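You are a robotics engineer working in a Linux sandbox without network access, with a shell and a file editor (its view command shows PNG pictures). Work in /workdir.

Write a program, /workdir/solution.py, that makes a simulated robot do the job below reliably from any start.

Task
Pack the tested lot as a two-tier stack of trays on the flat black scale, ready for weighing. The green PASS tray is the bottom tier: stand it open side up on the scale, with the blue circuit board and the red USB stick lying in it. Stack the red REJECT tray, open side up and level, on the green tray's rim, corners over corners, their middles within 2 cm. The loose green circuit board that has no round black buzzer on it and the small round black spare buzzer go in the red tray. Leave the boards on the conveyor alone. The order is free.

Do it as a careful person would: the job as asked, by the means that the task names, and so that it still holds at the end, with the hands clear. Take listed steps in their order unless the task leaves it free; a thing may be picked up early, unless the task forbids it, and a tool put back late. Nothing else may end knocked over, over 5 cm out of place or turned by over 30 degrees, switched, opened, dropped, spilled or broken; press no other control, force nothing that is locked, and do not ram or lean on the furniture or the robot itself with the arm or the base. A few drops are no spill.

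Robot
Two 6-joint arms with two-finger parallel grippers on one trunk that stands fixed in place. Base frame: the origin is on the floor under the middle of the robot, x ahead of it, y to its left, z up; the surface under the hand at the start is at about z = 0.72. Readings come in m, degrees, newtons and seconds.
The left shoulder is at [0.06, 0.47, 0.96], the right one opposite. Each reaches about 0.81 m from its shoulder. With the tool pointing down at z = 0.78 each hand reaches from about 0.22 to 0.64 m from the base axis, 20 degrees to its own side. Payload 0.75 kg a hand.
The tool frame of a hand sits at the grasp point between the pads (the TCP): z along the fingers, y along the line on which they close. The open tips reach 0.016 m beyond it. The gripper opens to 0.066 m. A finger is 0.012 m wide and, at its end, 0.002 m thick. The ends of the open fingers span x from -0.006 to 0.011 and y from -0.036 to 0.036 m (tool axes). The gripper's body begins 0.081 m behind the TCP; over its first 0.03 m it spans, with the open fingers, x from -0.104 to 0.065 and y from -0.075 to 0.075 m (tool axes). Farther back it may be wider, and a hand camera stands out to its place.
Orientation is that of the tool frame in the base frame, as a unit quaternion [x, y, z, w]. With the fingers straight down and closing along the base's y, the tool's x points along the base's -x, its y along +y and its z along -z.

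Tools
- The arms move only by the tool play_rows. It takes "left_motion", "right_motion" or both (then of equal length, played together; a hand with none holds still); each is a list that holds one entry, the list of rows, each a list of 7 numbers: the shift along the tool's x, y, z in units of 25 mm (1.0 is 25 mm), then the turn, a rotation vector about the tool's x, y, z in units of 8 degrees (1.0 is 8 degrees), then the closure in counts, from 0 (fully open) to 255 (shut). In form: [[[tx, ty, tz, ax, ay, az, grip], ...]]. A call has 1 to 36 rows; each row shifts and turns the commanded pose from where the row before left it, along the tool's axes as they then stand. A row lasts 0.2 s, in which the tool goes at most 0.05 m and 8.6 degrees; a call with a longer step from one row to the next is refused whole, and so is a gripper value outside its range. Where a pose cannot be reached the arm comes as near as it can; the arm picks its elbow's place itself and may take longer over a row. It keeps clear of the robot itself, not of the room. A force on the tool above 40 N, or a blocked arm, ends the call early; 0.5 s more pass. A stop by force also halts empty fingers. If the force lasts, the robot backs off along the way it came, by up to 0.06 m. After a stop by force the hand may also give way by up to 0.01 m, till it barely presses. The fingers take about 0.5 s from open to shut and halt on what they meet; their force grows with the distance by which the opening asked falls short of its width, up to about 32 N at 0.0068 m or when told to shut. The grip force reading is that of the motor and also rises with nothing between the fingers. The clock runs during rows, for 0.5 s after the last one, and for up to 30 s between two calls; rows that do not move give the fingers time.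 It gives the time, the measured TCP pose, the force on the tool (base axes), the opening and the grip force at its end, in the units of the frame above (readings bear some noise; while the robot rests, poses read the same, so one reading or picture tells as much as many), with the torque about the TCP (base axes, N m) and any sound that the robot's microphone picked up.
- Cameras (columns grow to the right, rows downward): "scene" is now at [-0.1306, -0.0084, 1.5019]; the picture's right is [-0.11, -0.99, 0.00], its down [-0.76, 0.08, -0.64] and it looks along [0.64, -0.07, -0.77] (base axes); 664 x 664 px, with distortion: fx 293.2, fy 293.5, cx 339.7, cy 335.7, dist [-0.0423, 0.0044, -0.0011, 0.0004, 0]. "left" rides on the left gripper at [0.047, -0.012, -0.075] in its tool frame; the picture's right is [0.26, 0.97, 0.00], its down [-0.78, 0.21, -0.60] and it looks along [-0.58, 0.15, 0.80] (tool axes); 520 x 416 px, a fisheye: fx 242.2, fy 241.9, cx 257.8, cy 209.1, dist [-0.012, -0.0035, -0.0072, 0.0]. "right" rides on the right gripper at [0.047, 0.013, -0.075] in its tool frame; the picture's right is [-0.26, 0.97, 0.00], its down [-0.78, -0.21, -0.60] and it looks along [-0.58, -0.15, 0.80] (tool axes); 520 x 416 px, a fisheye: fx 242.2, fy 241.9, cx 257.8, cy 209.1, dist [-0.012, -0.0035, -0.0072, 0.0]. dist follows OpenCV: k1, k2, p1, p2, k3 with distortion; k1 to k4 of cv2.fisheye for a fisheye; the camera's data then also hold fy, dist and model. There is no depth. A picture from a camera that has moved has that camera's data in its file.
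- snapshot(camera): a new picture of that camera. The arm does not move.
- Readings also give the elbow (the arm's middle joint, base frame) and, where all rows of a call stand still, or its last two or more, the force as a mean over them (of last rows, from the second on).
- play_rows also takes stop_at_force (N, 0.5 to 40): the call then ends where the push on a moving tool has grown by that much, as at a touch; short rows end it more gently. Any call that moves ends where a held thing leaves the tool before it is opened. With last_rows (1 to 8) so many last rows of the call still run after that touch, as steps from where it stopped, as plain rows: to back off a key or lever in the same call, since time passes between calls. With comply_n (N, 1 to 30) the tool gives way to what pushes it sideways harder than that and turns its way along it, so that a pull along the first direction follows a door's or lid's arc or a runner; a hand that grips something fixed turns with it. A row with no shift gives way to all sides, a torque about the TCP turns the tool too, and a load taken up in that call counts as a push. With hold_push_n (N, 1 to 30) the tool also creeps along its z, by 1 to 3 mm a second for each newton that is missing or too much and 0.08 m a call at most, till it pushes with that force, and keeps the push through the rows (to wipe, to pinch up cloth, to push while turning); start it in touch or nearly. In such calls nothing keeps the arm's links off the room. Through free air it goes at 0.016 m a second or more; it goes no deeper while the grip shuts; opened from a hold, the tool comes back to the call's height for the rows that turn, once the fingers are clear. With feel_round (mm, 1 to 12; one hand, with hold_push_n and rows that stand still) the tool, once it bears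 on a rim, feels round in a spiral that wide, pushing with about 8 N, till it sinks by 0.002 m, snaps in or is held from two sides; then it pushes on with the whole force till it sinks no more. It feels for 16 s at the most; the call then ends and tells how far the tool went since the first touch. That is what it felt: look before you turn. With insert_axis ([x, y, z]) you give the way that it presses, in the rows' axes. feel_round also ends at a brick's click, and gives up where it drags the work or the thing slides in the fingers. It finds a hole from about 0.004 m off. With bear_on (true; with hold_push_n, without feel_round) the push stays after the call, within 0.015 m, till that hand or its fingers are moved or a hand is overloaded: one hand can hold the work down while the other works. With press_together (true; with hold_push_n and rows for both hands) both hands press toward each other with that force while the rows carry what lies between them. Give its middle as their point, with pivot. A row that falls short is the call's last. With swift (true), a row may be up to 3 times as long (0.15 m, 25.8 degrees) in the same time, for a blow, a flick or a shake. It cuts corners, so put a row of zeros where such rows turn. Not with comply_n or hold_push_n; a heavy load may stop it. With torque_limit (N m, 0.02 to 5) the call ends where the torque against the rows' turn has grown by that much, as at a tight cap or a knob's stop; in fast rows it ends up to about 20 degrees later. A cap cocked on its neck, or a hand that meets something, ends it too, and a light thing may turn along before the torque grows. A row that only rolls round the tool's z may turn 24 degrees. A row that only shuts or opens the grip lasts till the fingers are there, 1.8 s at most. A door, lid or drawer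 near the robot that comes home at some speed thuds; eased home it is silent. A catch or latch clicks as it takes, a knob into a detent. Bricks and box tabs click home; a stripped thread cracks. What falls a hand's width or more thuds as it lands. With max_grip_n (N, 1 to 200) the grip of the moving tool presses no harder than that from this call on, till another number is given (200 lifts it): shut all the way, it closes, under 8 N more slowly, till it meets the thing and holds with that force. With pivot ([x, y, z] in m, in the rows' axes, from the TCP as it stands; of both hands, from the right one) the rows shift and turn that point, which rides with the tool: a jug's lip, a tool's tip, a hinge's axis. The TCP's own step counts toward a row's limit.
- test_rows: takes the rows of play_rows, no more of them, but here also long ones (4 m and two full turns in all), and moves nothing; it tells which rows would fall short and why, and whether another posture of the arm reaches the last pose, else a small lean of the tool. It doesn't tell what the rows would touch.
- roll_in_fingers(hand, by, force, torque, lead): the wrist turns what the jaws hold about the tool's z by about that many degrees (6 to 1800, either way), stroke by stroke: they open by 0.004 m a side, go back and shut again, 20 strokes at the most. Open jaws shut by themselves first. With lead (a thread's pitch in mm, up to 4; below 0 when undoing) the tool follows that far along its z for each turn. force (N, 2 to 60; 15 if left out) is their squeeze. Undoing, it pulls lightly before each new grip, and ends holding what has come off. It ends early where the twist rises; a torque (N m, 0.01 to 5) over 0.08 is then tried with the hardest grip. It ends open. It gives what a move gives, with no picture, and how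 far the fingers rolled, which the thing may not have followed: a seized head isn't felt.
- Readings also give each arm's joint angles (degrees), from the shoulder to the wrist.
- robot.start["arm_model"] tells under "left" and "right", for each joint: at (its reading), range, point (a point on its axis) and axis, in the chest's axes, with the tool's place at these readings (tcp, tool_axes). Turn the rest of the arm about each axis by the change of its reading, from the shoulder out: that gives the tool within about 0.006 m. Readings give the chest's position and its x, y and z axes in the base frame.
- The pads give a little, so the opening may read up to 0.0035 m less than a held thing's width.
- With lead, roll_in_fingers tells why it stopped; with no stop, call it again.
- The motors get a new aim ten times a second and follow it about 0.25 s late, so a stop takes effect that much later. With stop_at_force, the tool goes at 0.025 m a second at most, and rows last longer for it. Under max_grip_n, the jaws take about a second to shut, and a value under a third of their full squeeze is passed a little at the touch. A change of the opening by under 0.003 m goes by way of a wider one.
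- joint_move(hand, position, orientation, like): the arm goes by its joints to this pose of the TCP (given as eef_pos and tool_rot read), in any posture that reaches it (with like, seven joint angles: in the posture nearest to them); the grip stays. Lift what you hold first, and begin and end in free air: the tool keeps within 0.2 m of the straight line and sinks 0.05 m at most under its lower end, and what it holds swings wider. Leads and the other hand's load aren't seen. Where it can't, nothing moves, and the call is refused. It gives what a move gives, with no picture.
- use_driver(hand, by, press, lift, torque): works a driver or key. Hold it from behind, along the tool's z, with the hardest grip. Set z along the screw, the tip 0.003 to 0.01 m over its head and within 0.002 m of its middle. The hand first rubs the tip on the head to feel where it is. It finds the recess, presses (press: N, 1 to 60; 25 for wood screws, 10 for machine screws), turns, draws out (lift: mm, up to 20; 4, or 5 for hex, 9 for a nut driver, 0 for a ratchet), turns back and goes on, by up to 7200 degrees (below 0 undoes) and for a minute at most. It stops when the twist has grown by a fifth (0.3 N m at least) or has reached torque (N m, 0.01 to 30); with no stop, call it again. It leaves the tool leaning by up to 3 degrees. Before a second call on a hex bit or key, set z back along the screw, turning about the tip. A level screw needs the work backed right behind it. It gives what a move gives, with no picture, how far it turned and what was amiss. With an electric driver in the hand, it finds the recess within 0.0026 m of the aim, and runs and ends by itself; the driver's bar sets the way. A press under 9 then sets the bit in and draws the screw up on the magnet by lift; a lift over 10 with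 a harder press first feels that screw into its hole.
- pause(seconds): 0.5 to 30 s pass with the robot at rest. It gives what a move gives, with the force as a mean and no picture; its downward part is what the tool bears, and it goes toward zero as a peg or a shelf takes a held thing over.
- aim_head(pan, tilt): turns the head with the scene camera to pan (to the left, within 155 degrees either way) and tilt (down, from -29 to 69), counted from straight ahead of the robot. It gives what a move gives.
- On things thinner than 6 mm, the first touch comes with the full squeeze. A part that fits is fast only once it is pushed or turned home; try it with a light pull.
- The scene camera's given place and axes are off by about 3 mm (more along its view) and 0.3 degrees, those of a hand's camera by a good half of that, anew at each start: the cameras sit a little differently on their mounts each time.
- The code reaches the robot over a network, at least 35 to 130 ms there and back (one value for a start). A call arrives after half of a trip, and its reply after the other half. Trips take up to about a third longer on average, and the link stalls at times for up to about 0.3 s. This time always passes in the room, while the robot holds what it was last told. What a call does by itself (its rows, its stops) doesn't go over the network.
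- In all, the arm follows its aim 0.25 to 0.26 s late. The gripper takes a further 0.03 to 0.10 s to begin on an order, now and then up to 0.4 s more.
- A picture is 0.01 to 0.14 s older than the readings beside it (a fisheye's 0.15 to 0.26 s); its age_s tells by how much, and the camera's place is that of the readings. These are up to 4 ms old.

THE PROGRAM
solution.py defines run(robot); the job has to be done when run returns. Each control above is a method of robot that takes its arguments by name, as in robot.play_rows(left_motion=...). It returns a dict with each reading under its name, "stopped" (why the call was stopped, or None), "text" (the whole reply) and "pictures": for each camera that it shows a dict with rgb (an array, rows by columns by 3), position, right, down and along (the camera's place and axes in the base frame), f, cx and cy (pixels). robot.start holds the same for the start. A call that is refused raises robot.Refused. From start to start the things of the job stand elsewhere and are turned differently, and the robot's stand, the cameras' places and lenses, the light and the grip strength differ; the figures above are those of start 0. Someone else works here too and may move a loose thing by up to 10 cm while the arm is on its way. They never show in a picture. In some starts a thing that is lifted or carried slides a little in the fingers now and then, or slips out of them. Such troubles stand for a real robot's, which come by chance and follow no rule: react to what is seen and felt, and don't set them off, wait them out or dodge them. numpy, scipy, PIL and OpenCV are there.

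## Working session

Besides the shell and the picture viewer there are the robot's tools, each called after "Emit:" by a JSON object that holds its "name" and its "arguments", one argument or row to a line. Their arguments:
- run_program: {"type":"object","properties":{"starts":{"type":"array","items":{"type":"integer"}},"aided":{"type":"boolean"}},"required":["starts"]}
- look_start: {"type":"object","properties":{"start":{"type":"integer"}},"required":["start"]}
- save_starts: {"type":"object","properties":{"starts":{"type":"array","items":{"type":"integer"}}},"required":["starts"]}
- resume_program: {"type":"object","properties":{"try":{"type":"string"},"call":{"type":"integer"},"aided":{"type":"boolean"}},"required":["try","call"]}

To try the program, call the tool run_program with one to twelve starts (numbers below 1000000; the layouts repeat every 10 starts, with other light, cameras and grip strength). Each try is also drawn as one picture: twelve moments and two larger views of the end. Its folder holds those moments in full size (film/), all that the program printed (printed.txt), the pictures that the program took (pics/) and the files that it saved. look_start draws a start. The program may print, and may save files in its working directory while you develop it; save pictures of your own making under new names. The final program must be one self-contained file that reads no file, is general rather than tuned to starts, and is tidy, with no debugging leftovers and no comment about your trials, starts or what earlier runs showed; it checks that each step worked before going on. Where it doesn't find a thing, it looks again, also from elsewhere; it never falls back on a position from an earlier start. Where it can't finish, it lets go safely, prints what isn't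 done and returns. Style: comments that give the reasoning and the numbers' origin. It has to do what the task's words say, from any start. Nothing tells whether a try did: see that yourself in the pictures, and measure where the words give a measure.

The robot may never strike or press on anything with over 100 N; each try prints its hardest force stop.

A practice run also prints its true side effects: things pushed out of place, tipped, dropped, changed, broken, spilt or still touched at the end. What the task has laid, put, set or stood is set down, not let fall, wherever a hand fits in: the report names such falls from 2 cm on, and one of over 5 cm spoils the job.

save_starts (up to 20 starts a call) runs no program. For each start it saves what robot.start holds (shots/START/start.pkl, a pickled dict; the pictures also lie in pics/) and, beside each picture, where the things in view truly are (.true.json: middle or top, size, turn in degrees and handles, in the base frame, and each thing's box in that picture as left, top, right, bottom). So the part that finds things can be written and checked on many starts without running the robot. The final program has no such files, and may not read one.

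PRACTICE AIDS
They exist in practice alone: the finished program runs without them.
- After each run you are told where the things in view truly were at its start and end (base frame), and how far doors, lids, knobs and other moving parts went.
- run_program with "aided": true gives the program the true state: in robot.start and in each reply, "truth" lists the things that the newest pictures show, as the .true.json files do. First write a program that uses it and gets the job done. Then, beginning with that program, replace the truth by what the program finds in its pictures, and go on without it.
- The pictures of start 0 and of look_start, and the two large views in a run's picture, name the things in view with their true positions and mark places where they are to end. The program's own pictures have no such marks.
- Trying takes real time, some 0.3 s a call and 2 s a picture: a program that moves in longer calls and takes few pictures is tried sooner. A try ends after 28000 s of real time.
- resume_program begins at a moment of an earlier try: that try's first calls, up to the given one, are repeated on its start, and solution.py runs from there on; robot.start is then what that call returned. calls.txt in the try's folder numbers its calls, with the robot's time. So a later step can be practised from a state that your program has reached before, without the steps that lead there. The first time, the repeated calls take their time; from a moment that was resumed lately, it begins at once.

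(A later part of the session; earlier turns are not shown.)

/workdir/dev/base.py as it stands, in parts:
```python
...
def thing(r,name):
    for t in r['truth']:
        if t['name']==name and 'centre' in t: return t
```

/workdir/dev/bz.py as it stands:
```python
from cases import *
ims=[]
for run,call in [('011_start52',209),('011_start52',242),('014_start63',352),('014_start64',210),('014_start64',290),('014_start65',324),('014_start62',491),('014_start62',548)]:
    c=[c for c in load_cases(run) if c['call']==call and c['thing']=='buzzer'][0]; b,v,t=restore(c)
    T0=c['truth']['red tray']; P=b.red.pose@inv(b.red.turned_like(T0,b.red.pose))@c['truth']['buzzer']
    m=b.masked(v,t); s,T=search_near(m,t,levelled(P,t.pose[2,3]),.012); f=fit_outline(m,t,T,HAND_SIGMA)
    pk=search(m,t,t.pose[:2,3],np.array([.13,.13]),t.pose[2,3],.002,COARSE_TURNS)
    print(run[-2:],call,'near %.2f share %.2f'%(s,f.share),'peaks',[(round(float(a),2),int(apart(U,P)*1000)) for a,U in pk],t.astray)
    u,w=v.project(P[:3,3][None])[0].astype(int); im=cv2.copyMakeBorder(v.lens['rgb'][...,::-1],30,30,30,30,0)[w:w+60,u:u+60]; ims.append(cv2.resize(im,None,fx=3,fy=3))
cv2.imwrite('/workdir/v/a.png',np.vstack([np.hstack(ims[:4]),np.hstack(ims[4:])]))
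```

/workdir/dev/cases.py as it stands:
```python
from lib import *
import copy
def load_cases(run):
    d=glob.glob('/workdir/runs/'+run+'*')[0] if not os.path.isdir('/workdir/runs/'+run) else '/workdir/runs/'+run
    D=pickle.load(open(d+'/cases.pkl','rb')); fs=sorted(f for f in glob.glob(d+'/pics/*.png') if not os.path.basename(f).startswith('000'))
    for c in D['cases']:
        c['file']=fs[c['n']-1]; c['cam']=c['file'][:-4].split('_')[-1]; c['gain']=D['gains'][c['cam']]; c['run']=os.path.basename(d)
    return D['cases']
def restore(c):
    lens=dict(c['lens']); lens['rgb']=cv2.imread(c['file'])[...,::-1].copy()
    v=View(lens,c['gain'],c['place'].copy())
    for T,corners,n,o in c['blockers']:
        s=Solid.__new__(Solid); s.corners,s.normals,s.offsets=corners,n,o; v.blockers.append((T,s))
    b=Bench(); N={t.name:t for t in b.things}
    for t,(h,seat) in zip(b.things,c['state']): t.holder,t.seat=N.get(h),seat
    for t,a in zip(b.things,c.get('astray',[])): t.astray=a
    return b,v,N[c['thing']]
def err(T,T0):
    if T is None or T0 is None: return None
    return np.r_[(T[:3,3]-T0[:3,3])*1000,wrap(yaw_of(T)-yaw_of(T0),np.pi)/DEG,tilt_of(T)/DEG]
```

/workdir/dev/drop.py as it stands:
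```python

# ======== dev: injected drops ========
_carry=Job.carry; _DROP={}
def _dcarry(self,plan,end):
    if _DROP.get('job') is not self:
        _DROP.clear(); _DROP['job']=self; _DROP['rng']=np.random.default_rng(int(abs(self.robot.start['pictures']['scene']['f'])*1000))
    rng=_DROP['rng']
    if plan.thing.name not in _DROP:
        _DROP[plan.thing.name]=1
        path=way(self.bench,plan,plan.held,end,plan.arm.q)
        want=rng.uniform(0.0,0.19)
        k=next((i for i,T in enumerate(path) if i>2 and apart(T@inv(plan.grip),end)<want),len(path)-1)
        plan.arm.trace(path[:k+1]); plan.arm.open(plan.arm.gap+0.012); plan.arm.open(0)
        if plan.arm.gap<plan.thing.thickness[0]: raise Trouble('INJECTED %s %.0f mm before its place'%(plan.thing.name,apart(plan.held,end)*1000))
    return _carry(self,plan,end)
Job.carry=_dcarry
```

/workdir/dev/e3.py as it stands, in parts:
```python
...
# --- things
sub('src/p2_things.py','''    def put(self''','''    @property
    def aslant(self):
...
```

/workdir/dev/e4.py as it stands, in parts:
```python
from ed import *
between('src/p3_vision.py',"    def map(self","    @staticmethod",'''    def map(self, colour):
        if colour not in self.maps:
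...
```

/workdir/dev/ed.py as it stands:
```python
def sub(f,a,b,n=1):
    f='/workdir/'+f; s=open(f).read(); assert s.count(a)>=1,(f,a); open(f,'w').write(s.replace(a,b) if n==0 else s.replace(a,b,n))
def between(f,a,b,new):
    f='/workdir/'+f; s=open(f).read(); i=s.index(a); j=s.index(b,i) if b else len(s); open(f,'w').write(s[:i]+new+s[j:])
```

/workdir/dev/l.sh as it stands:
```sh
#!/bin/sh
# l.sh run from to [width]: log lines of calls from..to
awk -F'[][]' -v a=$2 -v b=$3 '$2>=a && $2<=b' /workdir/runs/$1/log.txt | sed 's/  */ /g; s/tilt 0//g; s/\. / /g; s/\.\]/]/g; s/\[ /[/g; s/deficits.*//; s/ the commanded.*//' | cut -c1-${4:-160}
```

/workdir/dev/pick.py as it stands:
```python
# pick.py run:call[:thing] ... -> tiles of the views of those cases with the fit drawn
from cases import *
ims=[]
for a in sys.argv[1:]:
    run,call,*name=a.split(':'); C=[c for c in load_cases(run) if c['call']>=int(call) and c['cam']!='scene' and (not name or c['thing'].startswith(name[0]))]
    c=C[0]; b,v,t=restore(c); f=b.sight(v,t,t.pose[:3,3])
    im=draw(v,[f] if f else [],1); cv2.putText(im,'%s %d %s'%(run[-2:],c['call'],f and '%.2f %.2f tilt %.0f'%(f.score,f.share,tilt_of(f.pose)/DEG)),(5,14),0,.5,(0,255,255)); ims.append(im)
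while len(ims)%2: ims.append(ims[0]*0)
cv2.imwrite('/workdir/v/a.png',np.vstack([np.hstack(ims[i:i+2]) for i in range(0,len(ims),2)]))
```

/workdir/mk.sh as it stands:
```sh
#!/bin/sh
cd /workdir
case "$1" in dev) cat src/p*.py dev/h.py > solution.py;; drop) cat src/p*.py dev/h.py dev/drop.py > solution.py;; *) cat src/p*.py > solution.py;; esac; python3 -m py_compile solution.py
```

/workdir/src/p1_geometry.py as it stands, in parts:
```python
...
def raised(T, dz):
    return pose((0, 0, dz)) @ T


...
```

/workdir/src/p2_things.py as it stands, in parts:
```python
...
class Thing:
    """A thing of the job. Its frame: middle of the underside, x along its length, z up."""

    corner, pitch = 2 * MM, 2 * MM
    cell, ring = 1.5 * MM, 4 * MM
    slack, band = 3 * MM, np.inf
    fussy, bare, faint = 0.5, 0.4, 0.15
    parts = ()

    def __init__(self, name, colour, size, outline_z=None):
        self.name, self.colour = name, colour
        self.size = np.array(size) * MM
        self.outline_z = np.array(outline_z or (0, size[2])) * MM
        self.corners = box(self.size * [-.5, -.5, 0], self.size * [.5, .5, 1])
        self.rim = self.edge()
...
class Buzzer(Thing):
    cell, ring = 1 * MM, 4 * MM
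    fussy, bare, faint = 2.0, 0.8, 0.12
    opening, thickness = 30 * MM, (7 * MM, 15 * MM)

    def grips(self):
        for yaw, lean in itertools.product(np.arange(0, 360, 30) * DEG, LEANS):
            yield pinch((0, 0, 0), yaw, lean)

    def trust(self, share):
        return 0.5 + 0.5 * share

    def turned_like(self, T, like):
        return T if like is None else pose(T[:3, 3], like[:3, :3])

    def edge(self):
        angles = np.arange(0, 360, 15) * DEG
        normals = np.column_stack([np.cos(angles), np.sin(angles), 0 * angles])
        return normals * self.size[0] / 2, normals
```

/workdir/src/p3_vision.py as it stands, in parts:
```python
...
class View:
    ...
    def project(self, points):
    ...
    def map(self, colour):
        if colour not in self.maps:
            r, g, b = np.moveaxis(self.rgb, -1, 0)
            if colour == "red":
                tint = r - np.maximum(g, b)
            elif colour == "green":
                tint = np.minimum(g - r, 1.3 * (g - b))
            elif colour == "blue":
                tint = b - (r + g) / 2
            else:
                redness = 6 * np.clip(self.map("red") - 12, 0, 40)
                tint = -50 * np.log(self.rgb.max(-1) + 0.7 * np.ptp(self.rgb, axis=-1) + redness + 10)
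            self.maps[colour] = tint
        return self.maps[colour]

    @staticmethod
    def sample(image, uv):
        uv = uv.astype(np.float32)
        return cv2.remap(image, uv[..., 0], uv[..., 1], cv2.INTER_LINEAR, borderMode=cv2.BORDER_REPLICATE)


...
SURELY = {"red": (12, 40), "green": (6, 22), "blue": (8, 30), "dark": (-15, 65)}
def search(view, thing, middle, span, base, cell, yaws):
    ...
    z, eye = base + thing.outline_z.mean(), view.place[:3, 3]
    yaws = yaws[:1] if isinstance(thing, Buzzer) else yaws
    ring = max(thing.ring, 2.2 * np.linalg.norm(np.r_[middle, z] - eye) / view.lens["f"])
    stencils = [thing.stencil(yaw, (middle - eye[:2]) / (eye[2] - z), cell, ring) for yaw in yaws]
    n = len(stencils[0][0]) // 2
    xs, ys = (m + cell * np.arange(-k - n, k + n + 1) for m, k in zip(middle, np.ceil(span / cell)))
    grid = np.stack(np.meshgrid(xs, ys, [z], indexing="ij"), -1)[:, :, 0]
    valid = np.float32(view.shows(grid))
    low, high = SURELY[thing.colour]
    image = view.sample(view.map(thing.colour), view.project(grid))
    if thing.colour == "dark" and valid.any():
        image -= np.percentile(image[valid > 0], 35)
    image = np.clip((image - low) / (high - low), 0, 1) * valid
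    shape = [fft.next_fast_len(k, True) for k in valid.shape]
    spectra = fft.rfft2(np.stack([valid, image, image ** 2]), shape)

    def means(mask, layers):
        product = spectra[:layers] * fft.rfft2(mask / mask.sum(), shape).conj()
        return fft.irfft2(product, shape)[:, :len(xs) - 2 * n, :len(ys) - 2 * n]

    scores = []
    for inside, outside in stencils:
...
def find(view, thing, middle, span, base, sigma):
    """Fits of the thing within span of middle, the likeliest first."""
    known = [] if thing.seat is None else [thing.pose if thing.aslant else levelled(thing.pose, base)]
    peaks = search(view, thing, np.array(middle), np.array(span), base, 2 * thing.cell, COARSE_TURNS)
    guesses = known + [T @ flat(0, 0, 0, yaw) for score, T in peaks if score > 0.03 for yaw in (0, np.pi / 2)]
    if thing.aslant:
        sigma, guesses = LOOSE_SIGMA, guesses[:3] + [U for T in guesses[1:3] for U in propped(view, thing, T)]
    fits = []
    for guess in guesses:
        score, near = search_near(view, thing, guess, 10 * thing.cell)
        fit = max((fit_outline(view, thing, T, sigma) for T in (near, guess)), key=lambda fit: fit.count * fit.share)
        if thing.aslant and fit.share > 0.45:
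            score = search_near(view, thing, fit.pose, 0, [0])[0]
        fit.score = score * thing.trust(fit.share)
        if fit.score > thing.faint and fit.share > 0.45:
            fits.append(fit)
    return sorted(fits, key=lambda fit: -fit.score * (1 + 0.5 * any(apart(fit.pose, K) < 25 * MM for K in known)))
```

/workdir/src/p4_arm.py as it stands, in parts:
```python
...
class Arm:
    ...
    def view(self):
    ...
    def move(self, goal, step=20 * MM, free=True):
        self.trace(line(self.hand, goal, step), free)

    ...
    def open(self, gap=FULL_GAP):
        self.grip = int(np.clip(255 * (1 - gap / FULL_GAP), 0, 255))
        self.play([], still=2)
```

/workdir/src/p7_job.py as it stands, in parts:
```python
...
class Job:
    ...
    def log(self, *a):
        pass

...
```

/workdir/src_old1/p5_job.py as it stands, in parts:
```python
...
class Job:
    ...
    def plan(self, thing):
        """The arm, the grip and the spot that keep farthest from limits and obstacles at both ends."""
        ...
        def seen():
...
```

```bash
cd /workdir/dev && cat > e5.py <<'EOF'
from ed import *
sub('src/p3_vision.py','''                redness = 6 * np.clip(self.map("red") - 12, 0, 40)
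                tint = -50 * np.log(self.rgb.max(-1) + 0.7 * np.ptp(self.rgb, axis=-1) + redness + 10)
''','''                tint = -50 * np.log(self.rgb.max(-1) + 0.7 * np.ptp(self.rgb, axis=-1) + 10)
''')
between('src/p3_vision.py',"    low, high = SURELY[thing.colour]","    shape = [fft",'''    image = view.likeness(thing.colour, grid, valid > 0) * valid
''')
sub('src/p3_vision.py','''    @staticmethod
''','''    def likeness(self, colour, points, seen):
        """How surely, from 0 to 1, a grid of points shows a colour."""
        (low, high), uv = SURELY[colour], self.project(points)
        tint, weight = self.sample(self.map(colour), uv), 1
        if colour == "dark" and seen.any():
            tint -= np.percentile(tint[seen], 35)
            weight = np.clip((60 - self.sample(self.map("red"), uv)) / 35, 0, 1)
        return np.clip((tint - low) / (high - low), 0, 1) * weight

    @staticmethod
''')
EOF
python3 e5.py; python3 bz.py; python3 reg3.py 011 014 | tail -n +2 | head -5
```

```text
52 209 near 0.42 share 1.00 peaks [(0.32, 91), (0.23, 2), (0.0, 125)] False
52 242 near 0.35 share 1.00 peaks [(0.24, 91), (0.21, 2), (0.0, 124)] False
63 352 near 0.51 share 0.71 peaks [(0.38, 3), (0.16, 101), (0.01, 29)] False
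64 210 near 0.51 share 0.92 peaks [(0.4, 3), (0.08, 98), (0.01, 41)] False
64 290 near 0.42 share 1.00 peaks [(0.36, 4), (0.01, 98), (0.01, 88)] False
65 324 near 0.00 share 0.00 peaks [(0.08, 66), (0.06, 89), (0.04, 94)] False
62 491 near 0.00 share 0.29 peaks [(0.16, 104), (0.0, 7), (0.0, 70)] False
62 548 near 0.00 share 0.00 peaks [(0.22, 102), (0.01, 76), (0.0, 98)] False
buzzer true  43 score [18. 28. 37. 46. 83.] share [ 53.  68. 100. 100.]
buzzer true packed 69 score [35. 57. 77. 86. 89.] share [ 62.  99. 100. 100.]
buzzer false packed 3 score [20. 20. 23. 26. 27.] share [46. 46. 46. 50.]
none packed [('65', 324)] loose 56
USB stick true  31 score [ 76.  76.  96.  99. 100.] share [ 98. 100. 100. 100.]
```

```bash
cd /workdir/dev && cat > e6.py <<'EOF'
from ed import *
sub('src/p2_things.py',"fussy, bare, faint = 0.5, 0.4, 0.15","fussy, bare, faint, least = 0.5, 0.4, 0.15, 0.45")
sub('src/p2_things.py',"fussy, bare, faint = 2.0, 0.8, 0.12","fussy, bare, faint, least = 2.0, 0.8, 0.12, 0.52")
sub('src/p3_vision.py',"fit.share > 0.45","fit.share > thing.least",0)
sub('dev/drop.py',"plan.arm.open(0)","plan.arm.move(raised(plan.arm.hand,.015)); plan.arm.open(0)")
EOF
python3 e6.py; cd ..; ./mk.sh drop
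```

```text
(no output)
```

Emit:
{"name": "run_program", "arguments": {
  "starts": [60,61,66,67,68,69],
  "aided": true
}}

```text
start 60: the program ran to its end; ended at 834 s after 361 calls; force stops 1, the hardest at 41 N; side effects: buzzer tipped; picture: runs/015_start60/film.png
truly, at the start (base frame, m): pass tray middle [0.38, 0.102, 0.737], turned -90.0 degrees; kitchen scale pan top [0.428, -0.098, 0.738], turned -90.0 degrees; circuit board middle [0.546, 0.141, 0.727], turned -89.0 degrees; pass tray top [0.38, 0.102, 0.723], turned -90.0 degrees; usb stick middle [0.474, -0.226, 0.724], turned 5.0 degrees; reject tray middle [0.378, -0.402, 0.737], turned -90.0 degrees; circuit board without a buzzer middle [0.337, 0.368, 0.726], turned -82.0 degrees; reject tray top [0.378, -0.402, 0.723], turned -90.0 degrees; spare buzzer middle [0.612, -0.239, 0.725], turned -11.0 degrees; kitchen scale tare button middle [0.324, -0.153, 0.739], slid to -0.0 (shut 0.0, open 0.002); kitchen scale middle [0.41, -0.098, 0.729], turned -90.0 degrees; black stop button middle [0.6, 0.33, 0.779], slid to -0.0 (shut 0.0, open 0.005); number five board carrier middle [0.63, -0.048, 0.733], turned 0.0 degrees; green start button middle [0.6, 0.39, 0.779], slid to -0.0 (shut 0.0, open 0.005); red emergency stop middle [0.695, 0.335, 0.799], slid to 0.0 (shut 0.0, open 0.008); left second amplifier lead middle [0.791, 0.133, 0.846]
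truly, at the end (base frame, m): pass tray middle [0.431, -0.1, 0.755], turned -89.0 degrees; kitchen scale pan top [0.428, -0.098, 0.738], turned -90.0 degrees; circuit board middle [0.434, -0.07, 0.749], turned -179.0 degrees; pass tray top [0.431, -0.1, 0.741], turned -89.0 degrees; usb stick middle [0.415, -0.202, 0.724], turned 3.0 degrees; reject tray middle [0.378, -0.402, 0.737], turned -90.0 degrees; circuit board without a buzzer middle [0.337, 0.368, 0.726], turned -82.0 degrees; reject tray top [0.378, -0.402, 0.723], turned -90.0 degrees; spare buzzer middle [0.405, -0.45, 0.729], turned 92.0 degrees; kitchen scale tare button middle [0.324, -0.153, 0.739], slid to -0.0 (shut 0.0, open 0.002); station selector middle [0.6, 0.455, 0.784], turned to 60.0 degrees (shut 0.0, open 120.0); green start button middle [0.6, 0.39, 0.779], slid to -0.0 (shut 0.0, open 0.005); speed dial middle [0.6, 0.525, 0.784], turned to 60.0 degrees (shut 0.0, open 120.0); black stop button middle [0.6, 0.33, 0.779], slid to -0.0 (shut 0.0, open 0.005); kitchen scale middle [0.41, -0.098, 0.729], turned -90.0 degrees; direction switch middle [0.6, 0.595, 0.784], turned to 90.0 degrees (shut 0.0, open 90.0)
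truly, parts that move: kitchen scale tare button slides from 0 (shut) to 2 (open) mm: -0 at the start, -0 to -0 on the way, -0 at the end; black stop button slides from 0 (shut) to 5 (open) mm: -0 at the start, -0 to -0 on the way, -0 at the end; green start button slides from 0 (shut) to 5 (open) mm: -0 at the start, -0 to -0 on the way, -0 at the end; red emergency stop slides from 0 (shut) to 8 (open) mm: 0 at the start, 0 to 0 on the way, 0 at the end; station selector turns from 0 (shut) to 120 (open) degrees: 60 at the start, 60 to 60 on the way, 60 at the end; speed dial turns from 0 (shut) to 120 (open) degrees: 60 at the start, 60 to 60 on the way, 60 at the end; direction switch turns from 0 (shut) to 90 (open) degrees: 90 at the start, 90 to 90 on the way, 90 at the end
Trying again, as INJECTED buzzer 127 mm before its place.
Trying again, as INJECTED green tray 62 mm before its place.
Trying again, as INJECTED USB stick 98 mm before its place.
Trying again, as no arm can take the USB stick to the green tray.
Trying again, as INJECTED blue board 46 mm before its place.
Trying again, as stopped in row 4 (right hand): the force on the tool passed its limit at 41 N (the readings are from after the stop); the commanded pose is now the measured one.
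Trying again, as the fingers came down on top of the USB stick.
Trying again, as the fingers came down on top of the USB stick.
Trying again, as the fingers came down on top of the USB stick.
Not done: the USB stick is not in its place on the green tray.
Not done: the red tray is not in its place on the green tray.
Not done: the green board is not in its place on the red tray.

start 61: the program ran to its end; ended at 1136 s after 462 calls; force stops 0; side effects: usb stick tipped; circuit board was let fall 3 cm into its place; picture: runs/015_start61/film.png
truly, at the start (base frame, m): pass tray middle [0.354, 0.275, 0.737], turned -91.0 degrees; kitchen scale pan top [0.428, 0.056, 0.738], turned -90.0 degrees; circuit board middle [0.486, 0.192, 0.727], turned 86.0 degrees; pass tray top [0.354, 0.275, 0.723], turned -91.0 degrees; usb stick middle [0.46, -0.325, 0.724], turned -70.0 degrees; reject tray middle [0.35, -0.175, 0.737], turned -90.0 degrees; circuit board without a buzzer middle [0.341, 0.479, 0.726], turned 156.0 degrees; reject tray top [0.35, -0.175, 0.723], turned -90.0 degrees; spare buzzer middle [0.465, -0.251, 0.725], turned -47.0 degrees; black stop button middle [0.6, 0.33, 0.779], slid to -0.0 (shut 0.0, open 0.005); green start button middle [0.6, 0.39, 0.779], slid to -0.0 (shut 0.0, open 0.005); kitchen scale tare button middle [0.324, 0.001, 0.739], slid to -0.0 (shut 0.0, open 0.002); kitchen scale middle [0.41, 0.056, 0.729], turned -90.0 degrees; station selector middle [0.6, 0.455, 0.784], turned to 60.0 degrees (shut 0.0, open 120.0); red emergency stop middle [0.695, 0.335, 0.799], slid to 0.0 (shut 0.0, open 0.008); number five board carrier middle [0.63, 0.106, 0.733], turned 0.0 degrees
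truly, at the end (base frame, m): pass tray middle [0.424, 0.058, 0.755], turned -90.0 degrees; kitchen scale pan top [0.428, 0.056, 0.738], turned -90.0 degrees; pass tray top [0.424, 0.058, 0.741], turned -90.0 degrees; reject tray middle [0.425, 0.056, 0.79], turned -90.0 degrees; circuit board without a buzzer middle [0.425, 0.066, 0.783], turned 0.0 degrees; reject tray top [0.425, 0.056, 0.776], turned -90.0 degrees; spare buzzer middle [0.455, 0.0, 0.782], turned 4.0 degrees; station selector middle [0.6, 0.455, 0.784], turned to 60.0 degrees (shut 0.0, open 120.0); green start button middle [0.6, 0.39, 0.779], slid to -0.0 (shut 0.0, open 0.005); speed dial middle [0.6, 0.525, 0.784], turned to 60.0 degrees (shut 0.0, open 120.0); black stop button middle [0.6, 0.33, 0.779], slid to -0.0 (shut 0.0, open 0.005); direction switch middle [0.6, 0.595, 0.784], turned to 90.0 degrees (shut 0.0, open 90.0)
truly, parts that move: black stop button slides from 0 (shut) to 5 (open) mm: -0 at the start, -0 to -0 on the way, -0 at the end; green start button slides from 0 (shut) to 5 (open) mm: -0 at the start, -0 to -0 on the way, -0 at the end; kitchen scale tare button slides from 0 (shut) to 2 (open) mm: -0 at the start, -0 to -0 on the way, -0 at the end; station selector turns from 0 (shut) to 120 (open) degrees: 60 at the start, 60 to 60 on the way, 60 at the end; red emergency stop slides from 0 (shut) to 8 (open) mm: 0 at the start, 0 to 0 on the way, 0 at the end; speed dial turns from 0 (shut) to 120 (open) degrees: 60 at the start, 60 to 60 on the way, 60 at the end; direction switch turns from 0 (shut) to 90 (open) degrees: 90 at the start, 90 to 90 on the way, 90 at the end; main switch turns from 0 (shut) to 90 (open) degrees: 90 at the start, 90 to 90 on the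 way, 90 at the end
Trying again, as the buzzer is not where it was seen.
Trying again, as INJECTED buzzer 110 mm before its place.
Trying again, as stopped in row 10 (left hand): the held thing left the tool; the commanded pose is now the measured one.
Trying again, as INJECTED USB stick 143 mm before its place.
Trying again, as the USB stick is not where it was seen.
Trying again, as INJECTED blue board 52 mm before its place.
Trying again, as the USB stick is nowhere to be seen.
Trying again, as the USB stick is not where it was seen.
Trying again, as INJECTED red tray 10 mm before its place.
Trying again, as stopped in row 9 (left hand): the held thing left the tool; the commanded pose is now the measured one.
Trying again, as INJECTED green board 53 mm before its place.

start 66: the program ran to its end; ended at 754 s after 328 calls; force stops 0; side effects: buzzer tipped; usb stick was dropped, not set down; usb stick was let fall 6 cm into its place; picture: runs/015_start66/film.png
truly, at the start (base frame, m): pass tray middle [0.383, 0.231, 0.737], turned 100.0 degrees; kitchen scale pan top [0.428, 0.041, 0.738], turned -90.0 degrees; circuit board middle [0.546, 0.221, 0.727], turned 145.0 degrees; pass tray top [0.383, 0.231, 0.723], turned 100.0 degrees; usb stick middle [0.52, -0.351, 0.724], turned -8.0 degrees; reject tray middle [0.377, -0.272, 0.737], turned -90.0 degrees; circuit board without a buzzer middle [0.473, 0.396, 0.726], turned -7.0 degrees; reject tray top [0.377, -0.272, 0.723], turned -90.0 degrees; spare buzzer middle [0.526, -0.144, 0.725], turned 100.0 degrees; black stop button middle [0.6, 0.33, 0.779], slid to -0.0 (shut 0.0, open 0.005); kitchen scale tare button middle [0.324, -0.014, 0.739], slid to -0.0 (shut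 0.0, open 0.002); green start button middle [0.6, 0.39, 0.779], slid to -0.0 (shut 0.0, open 0.005); kitchen scale middle [0.41, 0.041, 0.729], turned -90.0 degrees; red emergency stop middle [0.695, 0.335, 0.799], slid to 0.0 (shut 0.0, open 0.008); station selector middle [0.6, 0.455, 0.784], turned to 60.0 degrees (shut 0.0, open 120.0); number five board carrier middle [0.63, 0.091, 0.733], turned 0.0 degrees
truly, at the end (base frame, m): pass tray middle [0.422, 0.032, 0.755], turned 92.0 degrees; kitchen scale pan top [0.428, 0.039, 0.738], turned -89.0 degrees; pass tray top [0.422, 0.032, 0.741], turned 92.0 degrees; reject tray middle [0.422, 0.033, 0.79], turned -88.0 degrees; circuit board without a buzzer middle [0.425, 0.032, 0.783], turned 3.0 degrees; reject tray top [0.422, 0.033, 0.776], turned -88.0 degrees; spare buzzer middle [0.45, -0.035, 0.783], turned -88.0 degrees; station selector middle [0.6, 0.455, 0.784], turned to 60.0 degrees (shut 0.0, open 120.0); green start button middle [0.6, 0.39, 0.779], slid to -0.0 (shut 0.0, open 0.005); speed dial middle [0.6, 0.525, 0.784], turned to 60.0 degrees (shut 0.0, open 120.0); black stop button middle [0.6, 0.33, 0.779], slid to -0.0 (shut 0.0, open 0.005); direction switch middle [0.6, 0.595, 0.784], turned to 90.0 degrees (shut 0.0, open 90.0); kitchen scale tare button middle [0.325, -0.018, 0.739], slid to -0.0 (shut 0.0, open 0.002)
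truly, parts that move: black stop button slides from 0 (shut) to 5 (open) mm: -0 at the start, -0 to -0 on the way, -0 at the end; kitchen scale tare button slides from 0 (shut) to 2 (open) mm: -0 at the start, -0 to -0 on the way, -0 at the end; green start button slides from 0 (shut) to 5 (open) mm: -0 at the start, -0 to -0 on the way, -0 at the end; red emergency stop slides from 0 (shut) to 8 (open) mm: 0 at the start, 0 to 0 on the way, 0 at the end; station selector turns from 0 (shut) to 120 (open) degrees: 60 at the start, 60 to 60 on the way, 60 at the end; speed dial turns from 0 (shut) to 120 (open) degrees: 60 at the start, 60 to 60 on the way, 60 at the end; direction switch turns from 0 (shut) to 90 (open) degrees: 90 at the start, 90 to 90 on the way, 90 at the end; main switch turns from 0 (shut) to 90 (open) degrees: 90 at the start, 90 to 90 on the way, 90 at the end
Trying again, as INJECTED buzzer 12 mm before its place.
Trying again, as stopped in row 11 (left hand): the held thing left the tool; the commanded pose is now the measured one.
Trying again, as INJECTED USB stick 20 mm before its place.
Trying again, as INJECTED blue board 158 mm before its place.
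Trying again, as INJECTED red tray 103 mm before its place.
Trying again, as INJECTED green board 67 mm before its place.

start 67: the program ran to its end; ended at 782 s after 352 calls; force stops 0; side effects: buzzer tipped; buzzer was dropped, not set down; picture: runs/015_start67/film.png
truly, at the start (base frame, m): pass tray middle [0.363, 0.213, 0.737], turned -174.0 degrees; kitchen scale pan top [0.378, -0.116, 0.738], turned -90.0 degrees; circuit board middle [0.468, 0.099, 0.727], turned 90.0 degrees; pass tray top [0.363, 0.213, 0.723], turned -174.0 degrees; usb stick middle [0.514, -0.249, 0.724], turned -29.0 degrees; reject tray middle [0.346, -0.367, 0.737], turned -90.0 degrees; circuit board without a buzzer middle [0.368, 0.357, 0.726], turned 174.0 degrees; reject tray top [0.346, -0.367, 0.723], turned -90.0 degrees; spare buzzer middle [0.462, -0.26, 0.725], turned 29.0 degrees; kitchen scale tare button middle [0.274, -0.171, 0.739], slid to -0.0 (shut 0.0, open 0.002); kitchen scale middle [0.36, -0.116, 0.729], turned -90.0 degrees; black stop button middle [0.55, 0.28, 0.779], slid to -0.0 (shut 0.0, open 0.005); green start button middle [0.55, 0.34, 0.779], slid to -0.0 (shut 0.0, open 0.005); number five board carrier middle [0.58, -0.066, 0.733], turned 0.0 degrees; right cylinder cable middle [0.732, -0.241, 0.851]; right switch lead middle [0.724, -0.283, 0.853]
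truly, at the end (base frame, m): pass tray middle [0.369, -0.109, 0.755], turned 91.0 degrees; kitchen scale pan top [0.378, -0.116, 0.738], turned -90.0 degrees; pass tray top [0.369, -0.109, 0.741], turned 91.0 degrees; reject tray middle [0.369, -0.108, 0.79], turned 92.0 degrees; circuit board without a buzzer middle [0.39, -0.121, 0.79], turned -175.0 degrees; reject tray top [0.369, -0.108, 0.776], turned 92.0 degrees; spare buzzer middle [0.364, -0.117, 0.783], turned -87.0 degrees; kitchen scale tare button middle [0.274, -0.171, 0.739], slid to -0.0 (shut 0.0, open 0.002); station selector middle [0.55, 0.405, 0.784], turned to 60.0 degrees (shut 0.0, open 120.0); speed dial middle [0.55, 0.475, 0.784], turned to 60.0 degrees (shut 0.0, open 120.0); direction switch middle [0.55, 0.545, 0.784], turned to 90.0 degrees (shut 0.0, open 90.0); green start button middle [0.55, 0.34, 0.779], slid to -0.0 (shut 0.0, open 0.005); black stop button middle [0.55, 0.28, 0.779], slid to -0.0 (shut 0.0, open 0.005); kitchen scale middle [0.36, -0.116, 0.729], turned -90.0 degrees; red emergency stop middle [0.645, 0.285, 0.799], slid to 0.0 (shut 0.0, open 0.008); blue spot switch middle [0.645, 0.615, 0.784], turned to 90.0 degrees (shut 0.0, open 90.0)
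truly, parts that move: kitchen scale tare button slides from 0 (shut) to 2 (open) mm: -0 at the start, -0 to -0 on the way, -0 at the end; black stop button slides from 0 (shut) to 5 (open) mm: -0 at the start, -0 to -0 on the way, -0 at the end; green start button slides from 0 (shut) to 5 (open) mm: -0 at the start, -0 to -0 on the way, -0 at the end; station selector turns from 0 (shut) to 120 (open) degrees: 60 at the start, 60 to 60 on the way, 60 at the end; speed dial turns from 0 (shut) to 120 (open) degrees: 60 at the start, 60 to 60 on the way, 60 at the end; direction switch turns from 0 (shut) to 90 (open) degrees: 90 at the start, 90 to 90 on the way, 90 at the end; red emergency stop slides from 0 (shut) to 8 (open) mm: 0 at the start, 0 to 0 on the way, 0 at the end; blue spot switch turns from 0 (shut) to 90 (open) degrees: 90 at the start, 90 to 90 on the way, 90 at the end
Trying again, as INJECTED buzzer 26 mm before its place.
Trying again, as INJECTED green tray 163 mm before its place.
Trying again, as stopped in row 9 (right hand): the held thing left the tool; the commanded pose is now the measured one.
Trying again, as INJECTED USB stick 156 mm before its place.
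Trying again, as INJECTED blue board 133 mm before its place.
Trying again, as INJECTED red tray 38 mm before its place.
Trying again, as INJECTED green board 14 mm before its place.

start 68: the program ran to its end; ended at 959 s after 387 calls; force stops 1, the hardest at 40 N; side effects: buzzer tipped; picture: runs/015_start68/film.png
truly, at the start (base frame, m): pass tray middle [0.298, 0.158, 0.737], turned 100.0 degrees; kitchen scale pan top [0.407, -0.05, 0.738], turned -90.0 degrees; circuit board middle [0.483, 0.155, 0.727], turned 113.0 degrees; pass tray top [0.298, 0.158, 0.723], turned 100.0 degrees; usb stick middle [0.465, -0.292, 0.724], turned -174.0 degrees; reject tray middle [0.299, -0.365, 0.737], turned -90.0 degrees; circuit board without a buzzer middle [0.455, 0.359, 0.726], turned -85.0 degrees; reject tray top [0.299, -0.365, 0.723], turned -90.0 degrees; spare buzzer middle [0.537, -0.135, 0.725], turned 171.0 degrees; black stop button middle [0.55, 0.28, 0.779], slid to -0.0 (shut 0.0, open 0.005); kitchen scale tare button middle [0.303, -0.105, 0.739], slid to -0.0 (shut 0.0, open 0.002); kitchen scale middle [0.389, -0.05, 0.729], turned -90.0 degrees; green start button middle [0.55, 0.34, 0.779], slid to -0.0 (shut 0.0, open 0.005); red emergency stop middle [0.645, 0.285, 0.799], slid to 0.0 (shut 0.0, open 0.008); station selector middle [0.55, 0.405, 0.784], turned to 60.0 degrees (shut 0.0, open 120.0); number five board carrier middle [0.609, 0.0, 0.733], turned 0.0 degrees
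truly, at the end (base frame, m): pass tray middle [0.399, -0.057, 0.755], turned 90.0 degrees; kitchen scale pan top [0.407, -0.05, 0.738], turned -90.0 degrees; circuit board middle [0.401, -0.028, 0.749], turned 180.0 degrees; pass tray top [0.399, -0.057, 0.741], turned 90.0 degrees; usb stick middle [0.405, -0.101, 0.746], turned -179.0 degrees; reject tray middle [0.39, -0.187, 0.765], turned -180.0 degrees; circuit board without a buzzer middle [0.455, 0.359, 0.726], turned -85.0 degrees; reject tray top [0.39, -0.18, 0.752], turned -180.0 degrees; spare buzzer middle [0.517, -0.339, 0.725], turned 57.0 degrees; speed dial middle [0.55, 0.475, 0.784], turned to 60.0 degrees (shut 0.0, open 120.0); station selector middle [0.55, 0.405, 0.784], turned to 60.0 degrees (shut 0.0, open 120.0); direction switch middle [0.55, 0.545, 0.784], turned to 90.0 degrees (shut 0.0, open 90.0); green start button middle [0.55, 0.34, 0.779], slid to -0.0 (shut 0.0, open 0.005); kitchen scale tare button middle [0.303, -0.105, 0.739], slid to -0.0 (shut 0.0, open 0.002); black stop button middle [0.55, 0.28, 0.779], slid to -0.0 (shut 0.0, open 0.005); kitchen scale middle [0.389, -0.05, 0.729], turned -90.0 degrees
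truly, parts that move: black stop button slides from 0 (shut) to 5 (open) mm: -0 at the start, -0 to -0 on the way, -0 at the end; kitchen scale tare button slides from 0 (shut) to 2 (open) mm: -0 at the start, -0 to -0 on the way, -0 at the end; green start button slides from 0 (shut) to 5 (open) mm: -0 at the start, -0 to -0 on the way, -0 at the end; red emergency stop slides from 0 (shut) to 8 (open) mm: 0 at the start, 0 to 0 on the way, 0 at the end; station selector turns from 0 (shut) to 120 (open) degrees: 60 at the start, 60 to 60 on the way, 60 at the end; speed dial turns from 0 (shut) to 120 (open) degrees: 60 at the start, 60 to 60 on the way, 60 at the end; direction switch turns from 0 (shut) to 90 (open) degrees: 90 at the start, 90 to 90 on the way, 90 at the end; main switch turns from 0 (shut) to 90 (open) degrees: 90 at the start, 90 to 90 on the way, 90 at the end
Trying again, as INJECTED buzzer 99 mm before its place.
Trying again, as INJECTED green tray 134 mm before its place.
Trying again, as stopped in row 8 (right hand): the force on the tool passed its limit at 40 N (the readings are from after the stop); the commanded pose is now the measured one.
Trying again, as INJECTED USB stick 183 mm before its place.
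Trying again, as INJECTED blue board 177 mm before its place.
Trying again, as the buzzer does not lie in the red tray.
Trying again, as INJECTED red tray 111 mm before its place.
Trying again, as the red tray is not where it was seen.
Trying again, as the red tray is not where it was seen.
Trying again, as the red tray is not where it was seen.
Trying again, as the red tray is not where it was seen.
Not done: the buzzer is not in its place on the red tray.
Not done: the red tray is not in its place on the green tray.
Not done: the green board is not in its place on the red tray.

start 69: the program ran to its end; ended at 941 s after 417 calls; force stops 1, the hardest at 40 N; side effects: none; picture: runs/015_start69/film.png
truly, at the start (base frame, m): pass tray middle [0.347, 0.221, 0.737], turned -107.0 degrees; kitchen scale pan top [0.395, 0.0, 0.738], turned -90.0 degrees; circuit board middle [0.597, 0.196, 0.727], turned -130.0 degrees; pass tray top [0.347, 0.221, 0.723], turned -107.0 degrees; usb stick middle [0.568, -0.347, 0.724], turned 168.0 degrees; reject tray middle [0.36, -0.296, 0.737], turned -90.0 degrees; circuit board without a buzzer middle [0.477, 0.331, 0.726], turned 7.0 degrees; reject tray top [0.36, -0.296, 0.723], turned -90.0 degrees; spare buzzer middle [0.401, -0.111, 0.725], turned 0.0 degrees; kitchen scale tare button middle [0.291, -0.055, 0.739], slid to -0.0 (shut 0.0, open 0.002); kitchen scale middle [0.377, 0.0, 0.729], turned -90.0 degrees; number five board carrier middle [0.597, 0.05, 0.733], turned 0.0 degrees; black stop button middle [0.6, 0.33, 0.779], slid to -0.0 (shut 0.0, open 0.005); green start button middle [0.6, 0.39, 0.779], slid to -0.0 (shut 0.0, open 0.005)
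truly, at the end (base frame, m): pass tray middle [0.395, 0.01, 0.755], turned -90.0 degrees; kitchen scale pan top [0.395, 0.0, 0.738], turned -90.0 degrees; pass tray top [0.395, 0.01, 0.741], turned -90.0 degrees; reject tray middle [0.394, 0.005, 0.79], turned 91.0 degrees; circuit board without a buzzer middle [0.393, 0.024, 0.788], turned -179.0 degrees; reject tray top [0.394, 0.005, 0.776], turned 91.0 degrees; spare buzzer middle [0.364, -0.017, 0.782], turned 180.0 degrees; station selector middle [0.6, 0.455, 0.784], turned to 60.0 degrees (shut 0.0, open 120.0); green start button middle [0.6, 0.39, 0.779], slid to -0.0 (shut 0.0, open 0.005); speed dial middle [0.6, 0.525, 0.784], turned to 60.0 degrees (shut 0.0, open 120.0); black stop button middle [0.6, 0.33, 0.779], slid to -0.0 (shut 0.0, open 0.005); direction switch middle [0.6, 0.595, 0.784], turned to 90.0 degrees (shut 0.0, open 90.0); kitchen scale tare button middle [0.291, -0.055, 0.739], slid to -0.0 (shut 0.0, open 0.002)
truly, parts that move: kitchen scale tare button slides from 0 (shut) to 2 (open) mm: -0 at the start, -0 to -0 on the way, -0 at the end; black stop button slides from 0 (shut) to 5 (open) mm: -0 at the start, -0 to -0 on the way, -0 at the end; green start button slides from 0 (shut) to 5 (open) mm: -0 at the start, -0 to -0 on the way, -0 at the end; station selector turns from 0 (shut) to 120 (open) degrees: 60 at the start, 60 to 60 on the way, 60 at the end; speed dial turns from 0 (shut) to 120 (open) degrees: 60 at the start, 60 to 60 on the way, 60 at the end; direction switch turns from 0 (shut) to 90 (open) degrees: 90 at the start, 90 to 90 on the way, 90 at the end; main switch turns from 0 (shut) to 90 (open) degrees: 90 at the start, 90 to 90 on the way, 90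 at the end; red emergency stop slides from 0 (shut) to 8 (open) mm: 0 at the start, 0 to 0 on the way, 0 at the end
Trying again, as INJECTED buzzer 127 mm before its place.
Trying again, as INJECTED green tray 70 mm before its place.
Trying again, as INJECTED USB stick 79 mm before its place.
Trying again, as stopped in row 6 (right hand): the force on the tool passed its limit at 40 N (the readings are from after the stop); the commanded pose is now the measured one.
Trying again, as stopped in row 7 (right hand): the held thing left the tool; the commanded pose is now the measured one.
Trying again, as INJECTED blue board 52 mm before its place.
Trying again, as stopped in row 11 (right hand): the held thing left the tool; the commanded pose is now the measured one.
Trying again, as INJECTED green board 103 mm before its place.
```

```bash
cd /workdir; for s in 60 68 69; do a=$(grep "passed its limit" runs/015_start$s/log.txt | head -1 | sed 's/\[\([0-9]*\)\].*/\1/'); echo == $s; dev/l.sh 015_start$s $((a-14)) $((a+9)) 150 | grep -v -E "TROUBLE stopped" | tail -8; done; echo; for f in runs/0{08,09,10,11,14,15}_*/log.txt; do awk -v f=$(basename $(dirname $f)) '/PLAN/{t=$3" "$4} /picked/{p=$1} /STOPPED.*left the tool/{printf "%s %s %s>%s row %s; ", f,t,p,$1,$6}' $f; done
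```

```text
== 60
[261] see right USB stick True ASTRAY 0.95 1.00 [2.7 2.9] err [-3.9 -5.4 -2.4 -1.2 0 ]
[263] refit USB stick 0.88 53 [-0.6 -0.8 -1.3 1.2 0.9 -0.4] err [-4.5 -6.1 -3.7 -1.6 1.5]
[267] STOPPED stopped in row 4 (right hand): the force on the tool passed its limit at 41 N (the readings are from after the stop);
[272] TRUE MOVE pass tray [2 -13 0] 
[272] TRUE MOVE circuit board [2 -10 0] 
[272] survey scale[-4 -7 0 -1] green tray*[0 -6 0 0] red tray[-3 -11 0 -1] green board[-3 -8 0 -1] USB stick[-4 -6 -4 -2]
[275] SOUGHT USB stick None [-4.9 -3.3 0 -0.7 0 ] true  z [0.72, 0.729]
[275] PLAN USB stick right cost 30.9 lean 14 [-2.9 0 17.5] spot [-44 -12]
== 68
[161] refit USB stick 0.83 15 [11.3 1.4 -19.8 -0.2 -0 -9.1] err [28.3 -0.6 -20.6 -10 0.2]
[163] STOPPED stopped in row 8 (right hand): the force on the tool passed its limit at 40 N (the readings are from after the stop);
[167] TRUE MOVE usb stick [1 14 0] 
[167] TRUE MOVE reject tray [-28 -12 -7] 
[167] TRUE MOVE spare buzzer [142 -24 -16] tilt 180
[167] survey scale[1 -3 0 0] green tray*[8 -3 0 0] red tray[13 -6 0 0] blue board[3 -1 0 1] green board[3 -8 0 -1] USB stick[27 -15 -21 -11]
[171] SOUGHT USB stick None [17.2 1.6 0 -1.1 0 ] true  z [0.72, 0.729]
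[171] PLAN USB stick right cost 9.0 lean -0 [1 -0 16] spot [-44 -12]
== 69
[126] see right USB stick True ASTRAY 0.99 1.00 [2.7 1.8] err [17.2 2.2 -1.2 -0.1 0 ]
[128] TRUE MOVE pass tray [7 7 0] 
[128] refit USB stick 1.00 60 [0.6 0.2 0.8 0.7 -1.5 -0.1] err [17.9 2.4 -0.5 -0.2 1.7]
[130] STOPPED stopped in row 6 (right hand): the force on the tool passed its limit at 40 N (the readings are from after the stop);
[134] TRUE MOVE pass tray [14 -6 0] 
[134] survey scale[10 1 0 1] green tray[9 0 0 0] red tray[7 0 0 0] blue board[3 -3 0 2] green board[2 0 0 0] USB stick[18 2 0 0]
[134] PLAN green tray right cost 0.4 lean -0 [1 58.5 29 ] spot [12 0]
[136] see right green tray True 0.44 1.00 [0.6 0.6] err [8.6 0 -0 -0.2 0 ] shift [14.4 -9.5 -2.2] [-3.8 -0.4 0.8]

009_start33 buzzer right [24]>[32] row 3; 009_start36 blue board [143]>[144] row 18; 011_start43 green tray [55]>[56] row 9; 011_start52 red tray [162]>[165] row 11; 011_start56 green board [239]>[240] row 35; 011_start59 green board [213]>[214] row 24; 014_start62 green tray [126]>[127] row 15; 014_start62 red tray [411]>[414] row 13; 015_start61 green tray [63]>[64] row 10; 015_start61 red tray [338]>[339] row 9; 015_start66 green tray [63]>[64] row 11; 015_start67 green tray [79]>[80] row 9; 015_start69 green tray [144]>[145] row 7; 015_start69 red tray [304]>[307] row 11; 
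```

```bash
cd /workdir; dev/l.sh 015_start68 140 162 150 | tail -9; dev/l.sh 015_start69 112 127 150 | tail -5;  a=$(grep "INJECTED red" runs/015_start68/log.txt | head -1 | sed 's/\[\([0-9]*\)\].*/\1/'); dev/l.sh 015_start68 $a $((a+22)) 150 | grep -v survey | head -7; cd dev; python3 pick.py 015_start68:159:USB 015_start69:126:USB 015_start68:$((a+2)):red 015_start68:$((a+11)):red
```

```text
[143] survey scale[1 -2 0 0] green tray*[8 -3 0 0] red tray[15 -8 0 -1] blue board[2 0 0 1] green board[4 -9 0 0] USB stick[15 -4 0 1]
[150] SOUGHT USB stick None [28.9 -29.5 0 81.4 0 ] true  z [0.72, 0.729]
[150] PLAN USB stick right cost 7.9 lean -7 [-2.9 0 16.6] spot [-44 12]
[152] see right green tray True 0.35 1.00 [0.6 0.8] err [8.2 -3.1 0 0.3 0 ] shift [9 2.9 -0.8] [-2.6 -2.3 -1.2]
[155] see right USB stick True ASTRAY 0.59 1.00 [3 3] err [17.3 1.6 -3.5 -0.4 0 ]
[155] PLAN USB stick right cost 18.6 lean -0 [1 -0 16] spot [-44 -12]
[159] see right USB stick True ASTRAY 0.23 0.94 [2.9 3 ] err [17.9 -2.1 -0.8 -0.9 0 ]
[161] TRUE MOVE spare buzzer [-1 -1 7] tilt 7
[161] refit USB stick 0.83 15 [11.3 1.4 -19.8 -0.2 -0 -9.1] err [28.3 -0.6 -20.6 -10 0.2]
[118] survey scale[4 0 0 0] green tray*[7 1 0 0] red tray[8 -3 0 -1] blue board[3 -3 0 1] green board[2 0 0 0] USB stick[15 -3 0 -37]
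[121] SOUGHT USB stick None [15.4 3.3 0 0.2 0 ] true  z [0.72, 0.729]
[121] PLAN USB stick right cost 24.6 lean 21 [4.8 0 17.8] spot [-44 -12]
[123] see right green tray True 0.36 1.00 [0.6 0.7] err [7.5 0.5 -0 0.4 0 ] shift [11.5 -7.5 -3 ] [-3.8 0.6 1.6]
[126] see right USB stick True ASTRAY 0.99 1.00 [2.7 1.8] err [17.2 2.2 -1.2 -0.1 0 ]
[327] TROUBLE INJECTED red tray 111 mm before its place
[337] SOUGHT red tray None [8.2 -14.4 -7.7 1.1 10.4] true tilt 30 z [0.72, 0.81]
[337] PLAN red tray right cost 3.9 lean -7 [78.5 -2.9 29.6] spot [0 0]
[340] see right red tray False ASTRAY None None err [8.2 -14.4 -7.7 1.1 10.4] shift [13.6 -6 3 ] [-2 -1.7 -0.7]
[340] TROUBLE the red tray is not where it was seen
[348] SOUGHT red tray None [8.6 -13.2 -5.7 1.1 12.4] true tilt 30 z [0.72, 0.81]
[348] PLAN red tray right cost 4.0 lean 7 [78.5 -1 29.9] spot [0 0]
```

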